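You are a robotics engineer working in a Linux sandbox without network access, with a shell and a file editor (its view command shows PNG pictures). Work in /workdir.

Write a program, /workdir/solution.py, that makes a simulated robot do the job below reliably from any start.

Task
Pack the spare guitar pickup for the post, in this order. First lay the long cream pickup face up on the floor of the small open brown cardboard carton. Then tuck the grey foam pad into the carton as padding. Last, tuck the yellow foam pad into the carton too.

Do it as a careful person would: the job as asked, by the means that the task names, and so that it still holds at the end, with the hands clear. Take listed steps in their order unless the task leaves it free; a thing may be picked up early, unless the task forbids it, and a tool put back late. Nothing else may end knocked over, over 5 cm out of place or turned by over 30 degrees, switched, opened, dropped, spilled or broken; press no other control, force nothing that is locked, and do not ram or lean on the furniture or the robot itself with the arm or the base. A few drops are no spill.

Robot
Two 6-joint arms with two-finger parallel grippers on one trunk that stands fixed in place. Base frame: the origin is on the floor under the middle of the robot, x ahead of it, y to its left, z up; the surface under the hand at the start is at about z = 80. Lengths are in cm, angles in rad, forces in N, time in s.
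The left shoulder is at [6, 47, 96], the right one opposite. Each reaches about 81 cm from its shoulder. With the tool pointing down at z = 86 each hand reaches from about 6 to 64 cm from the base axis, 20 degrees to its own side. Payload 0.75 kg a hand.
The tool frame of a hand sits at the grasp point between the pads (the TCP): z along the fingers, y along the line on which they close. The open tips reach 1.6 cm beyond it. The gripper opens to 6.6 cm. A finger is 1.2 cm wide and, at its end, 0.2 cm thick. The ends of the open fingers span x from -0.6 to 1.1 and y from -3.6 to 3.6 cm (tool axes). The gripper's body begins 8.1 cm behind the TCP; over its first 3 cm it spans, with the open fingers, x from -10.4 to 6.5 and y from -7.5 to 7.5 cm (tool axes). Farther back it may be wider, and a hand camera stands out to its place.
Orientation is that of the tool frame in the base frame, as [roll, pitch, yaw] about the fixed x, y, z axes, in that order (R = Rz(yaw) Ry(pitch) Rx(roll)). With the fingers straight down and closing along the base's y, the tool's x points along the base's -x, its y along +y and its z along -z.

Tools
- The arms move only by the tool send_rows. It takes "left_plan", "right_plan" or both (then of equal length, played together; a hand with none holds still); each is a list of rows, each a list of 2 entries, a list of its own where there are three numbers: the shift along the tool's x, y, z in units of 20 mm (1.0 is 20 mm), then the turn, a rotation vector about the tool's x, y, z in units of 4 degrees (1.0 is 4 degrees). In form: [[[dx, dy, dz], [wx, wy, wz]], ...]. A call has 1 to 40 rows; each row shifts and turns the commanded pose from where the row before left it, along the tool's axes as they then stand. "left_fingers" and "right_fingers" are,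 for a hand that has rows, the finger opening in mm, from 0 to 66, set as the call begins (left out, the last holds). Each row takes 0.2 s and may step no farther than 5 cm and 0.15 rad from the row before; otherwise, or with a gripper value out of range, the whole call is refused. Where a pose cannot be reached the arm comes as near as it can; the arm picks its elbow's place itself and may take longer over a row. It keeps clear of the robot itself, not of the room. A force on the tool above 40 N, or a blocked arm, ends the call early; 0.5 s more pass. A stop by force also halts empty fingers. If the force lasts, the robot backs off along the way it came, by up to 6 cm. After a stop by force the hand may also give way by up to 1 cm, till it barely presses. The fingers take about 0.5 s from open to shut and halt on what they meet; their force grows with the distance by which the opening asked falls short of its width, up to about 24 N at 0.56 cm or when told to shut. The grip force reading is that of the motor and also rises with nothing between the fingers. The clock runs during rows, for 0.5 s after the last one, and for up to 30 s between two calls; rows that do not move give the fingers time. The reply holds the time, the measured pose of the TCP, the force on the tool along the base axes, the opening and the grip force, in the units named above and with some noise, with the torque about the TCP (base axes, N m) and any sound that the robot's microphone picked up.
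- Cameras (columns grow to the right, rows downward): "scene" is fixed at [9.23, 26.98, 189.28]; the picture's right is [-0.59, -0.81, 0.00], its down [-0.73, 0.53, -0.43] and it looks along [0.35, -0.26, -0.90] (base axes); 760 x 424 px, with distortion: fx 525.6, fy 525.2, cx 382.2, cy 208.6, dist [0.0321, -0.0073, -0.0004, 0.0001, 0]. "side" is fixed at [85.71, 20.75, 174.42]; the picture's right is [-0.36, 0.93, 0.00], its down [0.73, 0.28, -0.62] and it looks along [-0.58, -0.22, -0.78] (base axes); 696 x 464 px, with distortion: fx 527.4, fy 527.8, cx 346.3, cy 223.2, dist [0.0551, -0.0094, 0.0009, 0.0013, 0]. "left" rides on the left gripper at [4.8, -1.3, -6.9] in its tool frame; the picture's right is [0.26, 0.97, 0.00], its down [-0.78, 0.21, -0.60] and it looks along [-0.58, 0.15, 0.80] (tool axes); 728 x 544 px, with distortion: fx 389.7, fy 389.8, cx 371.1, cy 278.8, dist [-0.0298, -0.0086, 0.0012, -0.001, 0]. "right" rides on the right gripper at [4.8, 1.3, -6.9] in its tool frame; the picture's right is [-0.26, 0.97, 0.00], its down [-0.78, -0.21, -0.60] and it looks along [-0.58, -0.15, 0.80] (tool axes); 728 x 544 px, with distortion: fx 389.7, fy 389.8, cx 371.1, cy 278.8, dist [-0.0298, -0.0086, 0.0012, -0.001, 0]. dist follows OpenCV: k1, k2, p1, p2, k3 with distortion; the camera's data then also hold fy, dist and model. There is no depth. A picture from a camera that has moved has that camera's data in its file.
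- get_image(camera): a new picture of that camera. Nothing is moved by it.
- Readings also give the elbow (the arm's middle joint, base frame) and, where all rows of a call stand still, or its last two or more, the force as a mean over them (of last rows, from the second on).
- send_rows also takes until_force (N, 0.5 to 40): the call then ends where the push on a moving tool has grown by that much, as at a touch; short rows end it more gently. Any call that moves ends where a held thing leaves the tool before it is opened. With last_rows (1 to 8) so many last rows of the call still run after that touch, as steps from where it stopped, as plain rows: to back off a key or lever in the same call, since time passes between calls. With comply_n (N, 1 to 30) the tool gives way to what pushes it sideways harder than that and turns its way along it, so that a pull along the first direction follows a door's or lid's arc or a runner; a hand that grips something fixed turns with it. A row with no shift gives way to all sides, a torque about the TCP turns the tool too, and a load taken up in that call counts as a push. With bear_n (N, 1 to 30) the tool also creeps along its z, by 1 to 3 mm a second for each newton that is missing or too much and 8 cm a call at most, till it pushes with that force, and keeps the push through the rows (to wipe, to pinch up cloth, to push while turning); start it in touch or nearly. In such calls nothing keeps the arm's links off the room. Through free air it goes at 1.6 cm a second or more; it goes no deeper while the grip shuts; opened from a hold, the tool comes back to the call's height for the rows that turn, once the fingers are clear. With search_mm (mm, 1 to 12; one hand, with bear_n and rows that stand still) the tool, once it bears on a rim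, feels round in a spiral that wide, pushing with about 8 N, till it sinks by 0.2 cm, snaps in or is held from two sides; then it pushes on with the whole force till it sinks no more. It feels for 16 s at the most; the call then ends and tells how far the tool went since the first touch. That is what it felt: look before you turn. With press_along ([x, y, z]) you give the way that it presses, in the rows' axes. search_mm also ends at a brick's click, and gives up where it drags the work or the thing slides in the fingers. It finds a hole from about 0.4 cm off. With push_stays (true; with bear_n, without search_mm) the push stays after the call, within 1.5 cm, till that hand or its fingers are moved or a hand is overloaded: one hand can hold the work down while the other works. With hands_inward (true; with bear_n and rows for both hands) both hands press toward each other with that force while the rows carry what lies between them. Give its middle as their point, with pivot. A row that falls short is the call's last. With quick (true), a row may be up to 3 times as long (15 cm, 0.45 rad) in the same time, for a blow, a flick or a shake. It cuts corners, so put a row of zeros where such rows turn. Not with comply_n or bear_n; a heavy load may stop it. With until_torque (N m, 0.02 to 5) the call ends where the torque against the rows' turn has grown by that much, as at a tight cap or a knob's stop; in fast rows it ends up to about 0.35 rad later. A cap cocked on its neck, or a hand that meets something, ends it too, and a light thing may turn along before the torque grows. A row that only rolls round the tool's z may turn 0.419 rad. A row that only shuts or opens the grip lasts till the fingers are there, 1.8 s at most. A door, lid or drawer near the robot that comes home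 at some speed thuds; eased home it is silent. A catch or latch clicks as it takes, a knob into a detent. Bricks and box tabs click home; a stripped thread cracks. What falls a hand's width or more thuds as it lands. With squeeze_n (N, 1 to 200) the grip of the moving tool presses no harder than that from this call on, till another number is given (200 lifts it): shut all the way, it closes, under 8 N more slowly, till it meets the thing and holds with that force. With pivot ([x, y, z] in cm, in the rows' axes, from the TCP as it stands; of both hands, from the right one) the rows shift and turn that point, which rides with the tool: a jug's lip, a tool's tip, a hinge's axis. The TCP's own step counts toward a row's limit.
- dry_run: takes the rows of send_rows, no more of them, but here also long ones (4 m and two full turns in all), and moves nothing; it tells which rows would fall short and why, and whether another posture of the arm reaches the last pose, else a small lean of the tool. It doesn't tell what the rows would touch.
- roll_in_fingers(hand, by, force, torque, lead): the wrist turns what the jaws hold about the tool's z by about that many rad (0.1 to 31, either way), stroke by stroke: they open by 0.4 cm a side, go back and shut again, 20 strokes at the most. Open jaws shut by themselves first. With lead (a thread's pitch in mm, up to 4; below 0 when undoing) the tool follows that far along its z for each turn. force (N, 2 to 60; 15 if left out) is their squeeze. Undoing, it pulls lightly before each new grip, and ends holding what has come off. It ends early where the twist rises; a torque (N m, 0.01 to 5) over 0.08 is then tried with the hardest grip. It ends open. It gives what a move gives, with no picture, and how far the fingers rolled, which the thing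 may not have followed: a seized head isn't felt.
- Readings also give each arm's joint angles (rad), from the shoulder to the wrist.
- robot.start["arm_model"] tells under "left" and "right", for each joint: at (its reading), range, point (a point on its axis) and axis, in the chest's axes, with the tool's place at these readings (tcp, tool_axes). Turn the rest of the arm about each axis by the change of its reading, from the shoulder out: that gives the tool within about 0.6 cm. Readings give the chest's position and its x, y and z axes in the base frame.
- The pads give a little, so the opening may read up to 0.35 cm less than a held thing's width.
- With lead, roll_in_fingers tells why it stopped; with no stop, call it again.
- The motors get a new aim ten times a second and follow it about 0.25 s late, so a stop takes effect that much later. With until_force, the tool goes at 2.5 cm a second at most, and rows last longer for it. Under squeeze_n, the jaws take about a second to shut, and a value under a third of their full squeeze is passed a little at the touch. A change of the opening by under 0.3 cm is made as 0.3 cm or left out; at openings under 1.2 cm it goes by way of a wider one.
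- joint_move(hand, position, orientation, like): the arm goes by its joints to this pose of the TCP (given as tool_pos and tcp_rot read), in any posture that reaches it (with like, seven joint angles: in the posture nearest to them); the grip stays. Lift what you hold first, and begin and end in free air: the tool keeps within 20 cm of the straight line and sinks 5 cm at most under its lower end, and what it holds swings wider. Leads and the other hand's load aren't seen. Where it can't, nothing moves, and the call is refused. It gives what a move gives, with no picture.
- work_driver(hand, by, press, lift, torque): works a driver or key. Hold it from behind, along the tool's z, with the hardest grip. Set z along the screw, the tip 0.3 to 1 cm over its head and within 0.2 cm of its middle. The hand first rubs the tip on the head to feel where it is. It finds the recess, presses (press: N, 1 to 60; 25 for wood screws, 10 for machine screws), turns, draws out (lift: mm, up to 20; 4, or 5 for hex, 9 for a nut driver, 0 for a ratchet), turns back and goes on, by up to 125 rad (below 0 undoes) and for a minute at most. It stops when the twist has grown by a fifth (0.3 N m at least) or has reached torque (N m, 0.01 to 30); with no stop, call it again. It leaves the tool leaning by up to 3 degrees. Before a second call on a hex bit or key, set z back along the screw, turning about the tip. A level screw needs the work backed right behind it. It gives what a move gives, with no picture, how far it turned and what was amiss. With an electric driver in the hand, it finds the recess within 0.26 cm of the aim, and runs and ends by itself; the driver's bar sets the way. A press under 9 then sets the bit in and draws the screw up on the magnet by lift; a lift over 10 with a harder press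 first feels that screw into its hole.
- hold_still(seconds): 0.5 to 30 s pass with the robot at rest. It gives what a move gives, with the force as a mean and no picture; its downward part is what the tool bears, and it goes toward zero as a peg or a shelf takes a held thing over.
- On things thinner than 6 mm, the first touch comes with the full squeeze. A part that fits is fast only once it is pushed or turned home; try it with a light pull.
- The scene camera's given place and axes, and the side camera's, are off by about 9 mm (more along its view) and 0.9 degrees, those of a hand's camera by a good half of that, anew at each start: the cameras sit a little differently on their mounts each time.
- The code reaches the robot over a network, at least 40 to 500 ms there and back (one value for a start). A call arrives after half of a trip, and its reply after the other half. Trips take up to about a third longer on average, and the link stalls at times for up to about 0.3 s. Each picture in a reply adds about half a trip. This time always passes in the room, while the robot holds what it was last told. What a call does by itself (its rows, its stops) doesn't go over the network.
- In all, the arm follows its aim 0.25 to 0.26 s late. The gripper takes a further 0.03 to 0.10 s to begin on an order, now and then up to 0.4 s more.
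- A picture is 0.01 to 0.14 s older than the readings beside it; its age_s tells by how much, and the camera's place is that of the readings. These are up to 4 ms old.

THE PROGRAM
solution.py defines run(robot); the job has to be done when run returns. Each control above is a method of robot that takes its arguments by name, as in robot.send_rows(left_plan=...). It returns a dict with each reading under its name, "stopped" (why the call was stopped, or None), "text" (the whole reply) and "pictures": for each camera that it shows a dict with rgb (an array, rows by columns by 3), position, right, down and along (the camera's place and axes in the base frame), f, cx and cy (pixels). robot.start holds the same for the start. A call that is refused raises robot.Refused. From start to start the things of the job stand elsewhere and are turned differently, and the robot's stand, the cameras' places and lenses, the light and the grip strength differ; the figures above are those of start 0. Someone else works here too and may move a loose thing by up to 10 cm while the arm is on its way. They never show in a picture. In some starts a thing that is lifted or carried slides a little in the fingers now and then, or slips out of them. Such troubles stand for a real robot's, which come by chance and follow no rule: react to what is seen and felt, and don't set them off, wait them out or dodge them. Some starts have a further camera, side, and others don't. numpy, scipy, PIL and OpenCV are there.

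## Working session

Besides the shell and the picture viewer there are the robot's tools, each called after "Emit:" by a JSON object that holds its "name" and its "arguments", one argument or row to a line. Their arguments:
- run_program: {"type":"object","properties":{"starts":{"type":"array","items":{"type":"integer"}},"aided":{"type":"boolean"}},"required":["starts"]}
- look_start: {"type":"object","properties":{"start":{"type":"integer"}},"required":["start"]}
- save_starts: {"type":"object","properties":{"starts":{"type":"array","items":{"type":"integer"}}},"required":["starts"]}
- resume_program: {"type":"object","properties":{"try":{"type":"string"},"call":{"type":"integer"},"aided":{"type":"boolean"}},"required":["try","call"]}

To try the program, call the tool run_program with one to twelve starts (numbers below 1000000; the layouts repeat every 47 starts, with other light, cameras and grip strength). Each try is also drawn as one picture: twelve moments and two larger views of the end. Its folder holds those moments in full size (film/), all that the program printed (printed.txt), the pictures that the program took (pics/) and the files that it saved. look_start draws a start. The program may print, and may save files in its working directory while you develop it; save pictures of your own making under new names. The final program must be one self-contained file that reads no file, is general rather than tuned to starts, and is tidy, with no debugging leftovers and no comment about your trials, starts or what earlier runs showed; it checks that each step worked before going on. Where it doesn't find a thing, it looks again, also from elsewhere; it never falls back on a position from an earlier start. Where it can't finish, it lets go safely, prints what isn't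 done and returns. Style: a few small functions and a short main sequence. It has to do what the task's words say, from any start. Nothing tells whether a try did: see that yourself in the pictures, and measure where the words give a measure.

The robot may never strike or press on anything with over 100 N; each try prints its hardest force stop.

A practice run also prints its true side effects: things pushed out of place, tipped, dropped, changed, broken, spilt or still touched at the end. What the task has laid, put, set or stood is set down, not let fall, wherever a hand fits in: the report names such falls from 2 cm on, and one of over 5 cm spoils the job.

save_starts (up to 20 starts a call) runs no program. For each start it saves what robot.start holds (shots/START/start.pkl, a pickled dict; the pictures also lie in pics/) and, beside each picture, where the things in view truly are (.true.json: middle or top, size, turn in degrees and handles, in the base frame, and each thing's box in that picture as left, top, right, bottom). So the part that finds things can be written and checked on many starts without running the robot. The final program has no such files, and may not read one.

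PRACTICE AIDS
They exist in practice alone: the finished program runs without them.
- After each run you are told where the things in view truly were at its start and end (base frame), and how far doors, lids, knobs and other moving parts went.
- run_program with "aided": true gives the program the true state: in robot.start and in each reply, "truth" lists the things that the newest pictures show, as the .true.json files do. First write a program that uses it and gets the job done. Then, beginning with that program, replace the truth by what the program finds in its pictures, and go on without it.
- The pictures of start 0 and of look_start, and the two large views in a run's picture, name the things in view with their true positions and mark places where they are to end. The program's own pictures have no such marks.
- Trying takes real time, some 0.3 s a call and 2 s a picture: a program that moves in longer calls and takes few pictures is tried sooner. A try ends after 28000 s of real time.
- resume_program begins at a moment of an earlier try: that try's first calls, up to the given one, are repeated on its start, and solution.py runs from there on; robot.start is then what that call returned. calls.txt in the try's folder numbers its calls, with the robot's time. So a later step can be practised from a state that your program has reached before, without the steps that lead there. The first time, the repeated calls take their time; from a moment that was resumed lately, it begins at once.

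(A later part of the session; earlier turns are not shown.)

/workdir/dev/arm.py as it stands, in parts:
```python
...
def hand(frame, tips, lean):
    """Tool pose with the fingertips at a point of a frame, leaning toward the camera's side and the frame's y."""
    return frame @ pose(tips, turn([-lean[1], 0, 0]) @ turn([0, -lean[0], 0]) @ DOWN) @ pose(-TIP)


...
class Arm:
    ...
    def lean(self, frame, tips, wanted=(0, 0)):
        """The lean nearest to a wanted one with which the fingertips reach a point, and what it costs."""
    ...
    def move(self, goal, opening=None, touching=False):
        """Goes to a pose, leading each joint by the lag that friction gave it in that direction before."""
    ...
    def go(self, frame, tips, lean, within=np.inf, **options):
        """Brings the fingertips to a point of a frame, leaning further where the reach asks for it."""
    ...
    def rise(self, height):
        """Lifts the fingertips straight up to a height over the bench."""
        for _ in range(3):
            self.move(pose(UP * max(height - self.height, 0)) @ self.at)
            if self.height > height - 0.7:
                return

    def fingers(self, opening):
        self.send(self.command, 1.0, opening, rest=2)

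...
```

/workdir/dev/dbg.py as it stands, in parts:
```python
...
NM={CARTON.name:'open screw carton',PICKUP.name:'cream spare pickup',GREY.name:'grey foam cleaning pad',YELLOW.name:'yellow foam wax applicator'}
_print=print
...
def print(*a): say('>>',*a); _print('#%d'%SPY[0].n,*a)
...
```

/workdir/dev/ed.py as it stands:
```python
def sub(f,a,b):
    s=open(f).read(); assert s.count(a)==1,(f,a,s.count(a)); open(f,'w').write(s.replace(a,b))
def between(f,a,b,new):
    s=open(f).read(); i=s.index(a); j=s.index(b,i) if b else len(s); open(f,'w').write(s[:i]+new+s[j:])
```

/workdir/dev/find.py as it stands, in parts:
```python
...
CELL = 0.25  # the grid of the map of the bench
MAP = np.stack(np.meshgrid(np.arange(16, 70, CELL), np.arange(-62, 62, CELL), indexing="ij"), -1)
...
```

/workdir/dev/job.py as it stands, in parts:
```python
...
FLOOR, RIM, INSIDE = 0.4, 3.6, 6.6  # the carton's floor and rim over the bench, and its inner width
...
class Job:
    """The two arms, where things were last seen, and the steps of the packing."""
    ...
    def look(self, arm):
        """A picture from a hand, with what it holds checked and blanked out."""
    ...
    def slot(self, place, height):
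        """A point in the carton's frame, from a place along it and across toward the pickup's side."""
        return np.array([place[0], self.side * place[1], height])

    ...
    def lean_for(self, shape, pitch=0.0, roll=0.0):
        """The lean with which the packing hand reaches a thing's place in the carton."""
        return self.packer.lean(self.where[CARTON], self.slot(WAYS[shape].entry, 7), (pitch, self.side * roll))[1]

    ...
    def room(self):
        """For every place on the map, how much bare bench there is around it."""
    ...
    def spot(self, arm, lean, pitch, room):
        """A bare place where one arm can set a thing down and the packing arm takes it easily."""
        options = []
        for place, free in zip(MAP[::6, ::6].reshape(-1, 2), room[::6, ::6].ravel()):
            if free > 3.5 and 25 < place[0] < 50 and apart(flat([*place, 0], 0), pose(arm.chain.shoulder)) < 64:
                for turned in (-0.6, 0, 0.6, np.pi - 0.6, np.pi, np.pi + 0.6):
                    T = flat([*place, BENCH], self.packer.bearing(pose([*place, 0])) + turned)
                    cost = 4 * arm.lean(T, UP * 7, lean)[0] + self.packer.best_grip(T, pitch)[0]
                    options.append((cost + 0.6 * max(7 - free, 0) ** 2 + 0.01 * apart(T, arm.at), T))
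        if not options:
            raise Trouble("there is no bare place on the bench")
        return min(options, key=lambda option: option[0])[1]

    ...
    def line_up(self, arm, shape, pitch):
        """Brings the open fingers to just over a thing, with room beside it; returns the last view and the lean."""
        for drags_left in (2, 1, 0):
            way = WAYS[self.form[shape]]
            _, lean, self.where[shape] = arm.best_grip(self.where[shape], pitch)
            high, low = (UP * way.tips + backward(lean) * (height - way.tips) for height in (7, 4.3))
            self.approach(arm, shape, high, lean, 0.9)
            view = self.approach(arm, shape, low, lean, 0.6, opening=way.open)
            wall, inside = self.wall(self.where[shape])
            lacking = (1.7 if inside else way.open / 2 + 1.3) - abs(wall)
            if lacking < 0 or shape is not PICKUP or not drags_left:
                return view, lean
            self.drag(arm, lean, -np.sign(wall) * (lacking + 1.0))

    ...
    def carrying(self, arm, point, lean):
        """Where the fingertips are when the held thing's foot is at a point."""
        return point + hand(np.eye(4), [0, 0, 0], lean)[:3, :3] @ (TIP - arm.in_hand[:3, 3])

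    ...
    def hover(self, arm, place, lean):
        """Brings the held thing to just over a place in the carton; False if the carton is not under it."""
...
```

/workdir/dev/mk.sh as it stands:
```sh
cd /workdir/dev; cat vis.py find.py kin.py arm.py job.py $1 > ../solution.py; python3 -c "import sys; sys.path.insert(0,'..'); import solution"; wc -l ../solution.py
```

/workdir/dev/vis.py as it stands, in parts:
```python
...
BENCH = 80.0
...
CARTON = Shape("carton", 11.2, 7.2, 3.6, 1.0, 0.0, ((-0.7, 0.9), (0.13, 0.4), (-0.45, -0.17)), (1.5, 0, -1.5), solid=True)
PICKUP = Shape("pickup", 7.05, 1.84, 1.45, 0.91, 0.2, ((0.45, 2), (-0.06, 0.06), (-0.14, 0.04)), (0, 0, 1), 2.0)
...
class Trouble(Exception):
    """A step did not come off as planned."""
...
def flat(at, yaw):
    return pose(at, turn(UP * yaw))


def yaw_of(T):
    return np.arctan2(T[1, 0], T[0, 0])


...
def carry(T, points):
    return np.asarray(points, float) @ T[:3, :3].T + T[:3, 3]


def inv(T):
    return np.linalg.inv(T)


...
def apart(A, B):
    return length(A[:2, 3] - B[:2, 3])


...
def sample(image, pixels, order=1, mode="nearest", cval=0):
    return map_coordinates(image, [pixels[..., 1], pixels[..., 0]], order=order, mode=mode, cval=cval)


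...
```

```bash
cd /workdir/dev; cat x3.py; python3 -c "print(340849%47)"; cat > e8.py <<'EOF'
from ed import *
sub('job.py','''        """A bare place where one arm can set a thing down and the packing arm takes it easily."""''',
'''        """A place, bare also under a leaning hand, where one arm sets a thing down and the packing arm takes it easily."""''')
sub('job.py','''                    options.append((cost + 0.6 * max(7 - free, 0) ** 2 + 0.01 * apart(T, arm.at), T))
''','''                    under = sample(room.T, (carry(T, [[0, 17 * lean[1], 0]])[:, :2] - MAP[0, 0]) / CELL)[0]
                    options.append((cost + 0.6 * max(7 - min(free, under + 1), 0) ** 2 + 0.01 * apart(T, arm.at), T))
''')
sub('job.py','''            if lacking < 0 or shape is not PICKUP or not drags_left:
''','''            on_rim = self.form[shape] is shape and self.where[shape][2, 3] > BENCH + RIM - 1
            if lacking < 0 or on_rim or shape is not PICKUP or not drags_left:
''')
EOF
python3 e8.py; grep -n "def spot" -A14 job.py
```

```text
DROPS=[3]; _put=Job.put_in
def _p(self,shape,pitch):
    if shape is PICKUP and DROPS[0]:
        DROPS[0]-=1; arm=self.packer; T=self.where[PICKUP]; s=np.sign(carry(inv(T),arm.chain.shoulder)[1])
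        arm.move(hand(T,[0,0,11],(0,0))); arm.move(hand(T,[0,0,[8.5,7.5,8.5][DROPS[0]]],(0,s*np.radians([62,50,56][DROPS[0]]))))
        arm.fingers(3.4); arm.fingers(1.5); arm.move(hand(T,[0,0,11],(0,0))); arm.look(); t=TRUTH[NM['pickup']]; _print('#%d DROP'%SPY[0].n,t['centre'],t['tilt'])
        raise Trouble('fake')
    return _put(self,shape,pitch)
Job.put_in=_p
_ro=Job.roll_over
def _r(self,arm,*a):
    f=self.form[PICKUP].name[14:]; t0=TRUTH[NM['pickup']]['tilt']; _ro(self,arm,*a); arm.look(); t=TRUTH[NM['pickup']]; _print('#%d ROLL'%SPY[0].n,f,t0,'->',t['tilt'],t['centre'])
Job.roll_over=_r
_pack=Job.pack
Job.pack=lambda self,shape: _pack(self,shape) if shape is PICKUP else True
5
183:    def spot(self, arm, lean, pitch, room):
184-        """A place, bare also under a leaning hand, where one arm sets a thing down and the packing arm takes it easily."""
185-        options = []
186-        for place, free in zip(MAP[::6, ::6].reshape(-1, 2), room[::6, ::6].ravel()):
187-            if free > 3.5 and 25 < place[0] < 50 and apart(flat([*place, 0], 0), pose(arm.chain.shoulder)) < 64:
188-                for turned in (-0.6, 0, 0.6, np.pi - 0.6, np.pi, np.pi + 0.6):
189-                    T = flat([*place, BENCH], self.packer.bearing(pose([*place, 0])) + turned)
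190-                    cost = 4 * arm.lean(T, UP * 7, lean)[0] + self.packer.best_grip(T, pitch)[0]
191-                    under = sample(room.T, (carry(T, [[0, 17 * lean[1], 0]])[:, :2] - MAP[0, 0]) / CELL)[0]
192-                    options.append((cost + 0.6 * max(7 - min(free, under + 1), 0) ** 2 + 0.01 * apart(T, arm.at), T))
193-        if not options:
194-            raise Trouble("there is no bare place on the bench")
195-        return min(options, key=lambda option: option[0])[1]
196-
197-    # ------------------------------------------------------------ handling
```

```bash
cd /workdir/dev; sed -i 's/17 \* lean\[1\]/19 * lean[1]/' job.py; cat > x13.py <<'EOF'

DROPS=[2]; ONRIM=[1]; _put=Job.put_in
def _p(self,shape,pitch):
    arm=self.packer
    if shape is PICKUP and ONRIM[0]:
        ONRIM[0]=0; lean=self.lean_for(shape,pitch); C=self.where[CARTON]; self.hover(arm,(-1.5,1.5),lean); C=self.where[CARTON]
        for h in (RIM+1,RIM+.1): arm.go(C,self.carrying(arm,self.slot((-2.8,2.85),h),lean),lean,touching=h<RIM+.5)
        arm.fingers(3.4); arm.rise(8); arm.fingers(1.5); arm.look(); t=TRUTH[NM['pickup']]; _print('#%d RIM'%SPY[0].n,t['centre'],t['tilt'])
        raise Trouble('fake')
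    if shape is PICKUP and DROPS[0]:
        DROPS[0]-=1; T=flat([*self.spot(arm,(0,0),pitch,ROOM[0])[:2,3],BENCH],yaw_of(self.where[PICKUP])); s=np.sign(carry(inv(T),arm.chain.shoulder)[1])
        arm.move(hand(T,[0,0,11],(0,0))); arm.move(hand(T,[0,0,[8.5,7.5,8.5][DROPS[0]]],(0,s*np.radians([62,50,56][DROPS[0]]))))
        arm.fingers(3.4); arm.fingers(1.5); arm.move(hand(T,[0,0,11],(0,0))); arm.look(); t=TRUTH[NM['pickup']]; _print('#%d DROP'%SPY[0].n,t['centre'],t['tilt'])
        raise Trouble('fake')
    return _put(self,shape,pitch)
Job.put_in=_p
ROOM=[None]; _fe=Job.fetch
def _f(self,shape):
    if ROOM[0] is None: ROOM[0]=self.room()
    return _fe(self,shape)
Job.fetch=_f
_ro=Job.roll_over
def _r(self,arm,*a):
    f=self.form[PICKUP].name[14:]; t0=TRUTH[NM['pickup']]['tilt']; _ro(self,arm,*a); arm.look(); t=TRUTH[NM['pickup']]; _print('#%d ROLL'%SPY[0].n,f,t0,'->',t['tilt'],t['centre'])
Job.roll_over=_r
_pack=Job.pack
Job.pack=lambda self,shape: _pack(self,shape) if shape is PICKUP else True
EOF
sh mk.sh "dbg.py x13.py"
```

```text
1280 ../solution.py
```

Emit:
{"name": "run_program", "arguments": {
  "starts": [5,45,12],
  "aided": true
}}

```text
start 5: the program ran to its end; ended at 485 s after 348 calls; force stops 4, the hardest at 50 N; side effects: spare pickup tipped; spare pickup was dropped, not set down; picture: runs/054_start5/film.png
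truly, at the start (base frame, cm): cream spare pickup middle [25.7, -11.5, 80.7], turned -61.0 degrees; screw box top [41.5, -1.7, 80.4], turned 62.0 degrees; grey foam cleaning pad middle [39.0, 11.0, 81.4]; open screw carton middle [41.5, -1.7, 81.8], turned 62.0 degrees; yellow foam wax applicator middle [35.9, -15.5, 81.4]; nine volt battery middle [31.5, 9.2, 80.8], turned -90.0 degrees; white index card middle [58.0, 1.0, 80.0], turned -90.0 degrees; red test probe middle [64.5, 25.0, 80.6], turned -90.0 degrees; rubber stamp middle [55.0, -31.0, 83.9], turned -90.0 degrees; black test probe middle [64.5, 33.0, 80.6], turned -90.0 degrees; maple finish sample middle [62.0, -13.0, 80.6], turned -86.0 degrees
truly, at the end (base frame, cm): cream spare pickup middle [39.3, -39.8, 81.0], turned -172.0 degrees; screw box top [39.9, -2.0, 80.4], turned 63.0 degrees; grey foam cleaning pad middle [39.0, 11.0, 81.4]; open screw carton middle [39.9, -2.0, 81.8], turned 63.0 degrees; yellow foam wax applicator middle [35.9, -15.5, 81.4]; ink pad lid middle [53.5, -41.5, 81.4], turned to -0.0 degrees (shut 0.0, open 115.0); black ink pad middle [53.7, -41.5, 80.6], turned -90.0 degrees; third tuning peg middle [59.9, 46.7, 83.3], turned to 0.0 degrees (shut 0.0, open 360.0); first tuning peg middle [59.9, 53.5, 83.3], turned to 0.0 degrees (shut 0.0, open 360.0); rubber stamp middle [55.0, -31.0, 83.9], turned -90.0 degrees; mahogany offcut middle [63.8, -53.6, 82.2], turned -93.0 degrees
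truly, parts that move: third tuning peg turns from 0 (shut) to 360 (open) degrees: 0 at the start, 0 to 0 on the way, 0 at the end; first tuning peg turns from 0 (shut) to 360 (open) degrees: 0 at the start, 0 to 0 on the way, 0 at the end; ink pad lid turns from 0 (shut) to 115 (open) degrees: -0 at the start, -0 to -0 on the way, -0 at the end; control plate tone knob turns from 0 (shut) to 300 (open) degrees: 0 at the start, 0 to 0 on the way, 0 at the end; second tuning peg turns from 0 (shut) to 360 (open) degrees: 0 at the start, 0 to 0 on the way, 0 at the end; second string post turns from 0 (shut) to 360 (open) degrees: 0 at the start, 0 to 0 on the way, 0 at the end; third string post turns from 0 (shut) to 360 (open) degrees: 0 at the start, 0 to 0 on the way, 0 at the end; first string post turns from 0 (shut) to 360 (open) degrees: 0 at the start, 0 to 0 on the way, 0 at the end
#15 Trying again: the pickup is not where it was
#20 Trying again: the pickup is not where it was
#51 RIM [37.8, -2.3, 82.8] 24
#51 Trying again: fake
#66 Trying again: the pickup is not where it was
#117 ROLL side 96 -> 0 [35.1, -34.2, 80.7]
#130 Trying again: the right arm stopped: stopped in row 7 (right hand): the held thing left the tool; the commanded pose is now the measured one
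#163 ROLL face 180 -> 96 [38.6, -60.4, 81.0]
#182 Trying again: the right arm stopped: stopped in row 7 (right hand): the held thing left the tool; the commanded pose is now the measured one
#213 ROLL side 96 -> 0 [38.8, -47.0, 80.7]
#233 DROP [39.3, -39.8, 81.0] 97
#233 Trying again: fake
#251 Trying again: the pickup is not where it was
#267 Trying again: the right arm stopped: stopped in row 3 (right hand): the force on the tool passed its limit at 44 N (the readings are from after the stop); the commanded pose is now the measured one
#284 Trying again: the right arm stopped: stopped in row 3 (right hand): the force on the tool passed its limit at 50 N (the readings are from after the stop); the commanded pose is now the measured one
#301 Trying again: the right arm stopped: stopped in row 4 (right hand): the force on the tool passed its limit at 47 N (the readings are from after the stop); the commanded pose is now the measured one
#320 Trying again: a finger is blocked on its way down to the pickup
#335 Trying again: the right arm stopped: stopped in row 3 (right hand): the force on the tool passed its limit at 41 N (the readings are from after the stop); the commanded pose is now the measured one
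#346 Trying again: the right arm cannot reach far enough
#346 Not done, still to go into the carton: pickup, grey pad, yellow pad
end t485 right TRUTH carton [39.9 -2. ] 63 z81.8

start 45: the program ran to its end; ended at 303 s after 166 calls; force stops 0; side effects: none; picture: runs/054_start45/film.png
truly, at the start (base frame, cm): cream spare pickup middle [30.4, 2.8, 80.7], turned -120.0 degrees; screw box top [41.2, 10.2, 80.4], turned -132.0 degrees; grey foam cleaning pad middle [38.7, 24.7, 81.4]; open screw carton middle [41.2, 10.2, 81.8], turned -132.0 degrees; yellow foam wax applicator middle [38.4, -10.7, 81.4]; nine volt battery middle [31.5, 22.3, 80.8], turned -90.0 degrees; third tuning peg middle [59.8, 31.7, 83.3], turned to 0.0 degrees (shut 0.0, open 360.0); second tuning peg middle [59.9, 35.1, 83.3], turned to 0.0 degrees (shut 0.0, open 360.0); third string post middle [62.9, 31.7, 85.7], turned to 0.0 degrees (shut 0.0, open 360.0); second string post middle [62.9, 35.1, 85.7], turned to 0.0 degrees (shut 0.0, open 360.0); first tuning peg middle [59.9, 38.5, 83.3], turned to 0.0 degrees (shut 0.0, open 360.0); first string post middle [62.9, 38.5, 85.7], turned to 0.0 degrees (shut 0.0, open 360.0); sixth string post middle [67.1, 31.7, 85.7], turned to -0.0 degrees (shut 0.0, open 360.0); fifth string post middle [67.1, 35.1, 85.7], turned to -0.0 degrees (shut 0.0, open 360.0); fourth string post middle [67.1, 38.5, 85.7], turned to -0.0 degrees (shut 0.0, open 360.0); black test probe middle [64.5, 18.0, 80.6], turned -90.0 degrees
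truly, at the end (base frame, cm): cream spare pickup middle [38.8, 10.5, 81.1], turned 50.0 degrees; screw box top [41.1, 9.7, 80.4], turned -129.0 degrees; grey foam cleaning pad middle [38.7, 24.7, 81.4]; open screw carton middle [41.1, 9.7, 81.8], turned -129.0 degrees; yellow foam wax applicator middle [38.4, -10.7, 81.4]; nine volt battery middle [31.5, 22.3, 80.8], turned -90.0 degrees; ink pad lid middle [53.5, -56.5, 81.4], turned to -0.0 degrees (shut 0.0, open 115.0); rubber stamp middle [55.0, -46.0, 83.9], turned -90.0 degrees; black ink pad middle [53.7, -56.5, 80.6], turned -90.0 degrees; first tuning peg middle [59.9, 38.5, 83.3], turned to 0.0 degrees (shut 0.0, open 360.0); second tuning peg middle [59.9, 35.1, 83.3], turned to 0.0 degrees (shut 0.0, open 360.0); first string post middle [62.9, 38.5, 85.7], turned to 0.0 degrees (shut 0.0, open 360.0); third tuning peg middle [59.8, 31.7, 83.3], turned to 0.0 degrees (shut 0.0, open 360.0); second string post middle [62.9, 35.1, 85.7], turned to 0.0 degrees (shut 0.0, open 360.0)
truly, parts that move: third tuning peg turns from 0 (shut) to 360 (open) degrees: 0 at the start, 0 to 0 on the way, 0 at the end; second tuning peg turns from 0 (shut) to 360 (open) degrees: 0 at the start, 0 to 0 on the way, 0 at the end; third string post turns from 0 (shut) to 360 (open) degrees: 0 at the start, 0 to 0 on the way, 0 at the end; second string post turns from 0 (shut) to 360 (open) degrees: 0 at the start, 0 to 0 on the way, 0 at the end; first tuning peg turns from 0 (shut) to 360 (open) degrees: 0 at the start, 0 to 0 on the way, 0 at the end; first string post turns from 0 (shut) to 360 (open) degrees: 0 at the start, 0 to 0 on the way, 0 at the end; sixth string post turns from 0 (shut) to 360 (open) degrees: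 -0 at the start, -0 to -0 on the way, -0 at the end; fifth string post turns from 0 (shut) to 360 (open) degrees: -0 at the start, -0 to -0 on the way, -0 at the end
#20 Trying again: the left arm stopped: stopped in row 7 (left hand): the held thing left the tool; the commanded pose is now the measured one
#54 ROLL face 180 -> 96 [39.8, -0.5, 81.0]
#86 ROLL side 96 -> 0 [49.0, 42.8, 80.7]
#108 RIM [37.2, 10.1, 84.3] 0
#108 Trying again: fake
#122 Trying again: the left arm stopped: stopped in row 5 (left hand): the held thing left the tool; the commanded pose is now the measured one
#129 Trying again: the pickup is not where it was
#136 Trying again: the pickup is not where it was
#143 Trying again: the pickup is not where it was
end t303 left TRUTH carton [41.1  9.7] 51 z81.8 | pick [-0.83  2.29] z81.1 yaw-1 top81.9 0

start 12: the program ran to its end; ended at 308 s after 227 calls; force stops 0; side effects: none; picture: runs/054_start12/film.png
truly, at the start (base frame, cm): cream spare pickup middle [29.4, -23.4, 80.7], turned 0.0 degrees; screw box top [40.9, -11.6, 80.4], turned 70.0 degrees; grey foam cleaning pad middle [35.4, 4.3, 81.4]; open screw carton middle [40.9, -11.6, 81.8], turned 70.0 degrees; yellow foam wax applicator middle [32.5, -33.7, 81.4]; nine volt battery middle [31.5, -7.1, 80.8], turned -90.0 degrees; rubber stamp middle [55.0, -46.0, 83.9], turned -90.0 degrees; ink pad lid middle [53.5, -56.5, 81.4], turned to -0.0 degrees (shut 0.0, open 115.0); black ink pad middle [53.7, -56.5, 80.6], turned -90.0 degrees; white index card middle [58.0, -14.0, 80.0], turned -90.0 degrees; maple finish sample middle [62.0, -28.0, 80.6], turned -86.0 degrees; red test probe middle [64.5, 10.0, 80.6], turned -90.0 degrees
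truly, at the end (base frame, cm): cream spare pickup middle [38.1, -11.9, 81.1], turned 68.0 degrees; screw box top [40.6, -11.7, 80.4], turned 68.0 degrees; grey foam cleaning pad middle [35.4, 4.3, 81.4]; open screw carton middle [40.6, -11.7, 81.8], turned 68.0 degrees; yellow foam wax applicator middle [32.5, -33.7, 81.4]; ink pad lid middle [53.5, -56.5, 81.4], turned to -0.0 degrees (shut 0.0, open 115.0); rubber stamp middle [55.0, -46.0, 83.9], turned -90.0 degrees; black ink pad middle [53.7, -56.5, 80.6], turned -90.0 degrees; first tuning peg middle [59.8, 38.5, 83.3], turned to 0.0 degrees (shut 0.0, open 360.0); second tuning peg middle [59.8, 35.1, 83.3], turned to 0.0 degrees (shut 0.0, open 360.0); third tuning peg middle [59.8, 31.7, 83.3], turned to 0.0 degrees (shut 0.0, open 360.0)
truly, parts that move: ink pad lid turns from 0 (shut) to 115 (open) degrees: -0 at the start, -0 to -0 on the way, -0 at the end; first tuning peg turns from 0 (shut) to 360 (open) degrees: 0 at the start, 0 to 0 on the way, 0 at the end; second tuning peg turns from 0 (shut) to 360 (open) degrees: 0 at the start, 0 to 0 on the way, 0 at the end; third tuning peg turns from 0 (shut) to 360 (open) degrees: 0 at the start, 0 to 0 on the way, 0 at the end; control plate tone knob turns from 0 (shut) to 300 (open) degrees: 0 at the start, 0 to 0 on the way, 0 at the end; control plate volume knob turns from 0 (shut) to 300 (open) degrees: 0 at the start, 0 to 0 on the way, 0 at the end
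#31 RIM [37.2, -13.1, 84.3] 0
#31 Trying again: fake
#52 DROP [52.3, -32.3, 80.7] 180
#52 Trying again: fake
#81 Trying again: the pickup is not in the fingers
#110 ROLL face 180 -> 97 [45.3, -39.4, 81.0]
#138 ROLL side 97 -> 0 [31.3, -56.5, 80.7]
#156 DROP [31.9, -55.6, 81.0] 96
#156 Trying again: fake
#189 ROLL side 96 -> 0 [42.5, -51.3, 80.7]
end t308 right TRUTH carton [ 40.6 -11.7] 68 z81.8 | pick [-1.12  2.24] z81.1 yaw-0 top81.9 0
```

```bash
cd /workdir/dev; ls; ls old; diff old/v16/job.py job.py; cat final.sh; wc -l old/v16/solution.py
```

```text
arm.py
col.py
dbg.py
e1.py
e2.py
e3.py
e4.py
e5.py
e6.py
e7.py
e8.py
ed.py
final.sh
find.py
fing.py
fr.py
geo.py
holds.py
job.py
kin.py
lay.py
lg.py
lib0.py
mk.sh
mont.py
old
p1.py
p2.py
p3.py
pics.py
res.py
rp.py
s2.py
summ.py
t1.py
t10.py
t11.py
t12.py
t13.py
t14.py
t15.py
t16.py
t17.py
t18.py
t19.py
t2.py
t20.py
t21.py
t22.py
t23.py
t24.py
t25.py
t26.py
t27.py
t28.py
t29.py
t3.py
t30.py
t31.py
t32.py
t33.py
t34.py
t35.py
t36.py
t37.py
t38.py
t39.py
t4.py
t40.py
t5.py
t6.py
t7.py
t8.py
t9.py
vis.py
x1.py
x10.py
x11.py
x12.py
x13.py
x2.py
x3.py
x4.py
x5.py
x6.py
x7.py
x8.py
x9.py
xlib.py
y1.py
arm.py
dbg.py
e3.py
final_v12.py
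find.py
kin.py
v10
v11
v12
v13
v14
v15
v16
v8
v9
vis.py
184c184
<         """A bare place where one arm can set a thing down and the packing arm takes it easily."""
---
>         """A place, bare also under a leaning hand, where one arm sets a thing down and the packing arm takes it easily."""
191c191,192
<                     options.append((cost + 0.6 * max(7 - free, 0) ** 2 + 0.01 * apart(T, arm.at), T))
---
>                     under = sample(room.T, (carry(T, [[0, 19 * lean[1], 0]])[:, :2] - MAP[0, 0]) / CELL)[0]
>                     options.append((cost + 0.6 * max(7 - min(free, under + 1), 0) ** 2 + 0.01 * apart(T, arm.at), T))
223c224,225
<             if lacking < 0 or shape is not PICKUP or not drags_left:
---
>             on_rim = self.form[shape] is shape and self.where[shape][2, 3] > BENCH + RIM - 1
>             if lacking < 0 or on_rim or shape is not PICKUP or not drags_left:
cd /workdir/dev; cat vis.py find.py kin.py arm.py job.py | grep -v '^ *note_\(hold\|fit\|pic\|lying\)(\|^ *q0 = self.joints$\|^ *MOVES.append' > ../solution.py
cd ..; python3 -c "import solution"; wc -l solution.py; grep -n "note_\|MOVES\|truth\|open(" solution.py; awk 'length>128 {print FILENAME":"FNR": "length}' solution.py; python3 -m pyflakes solution.py 2>/dev/null
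1153 old/v16/solution.py
```

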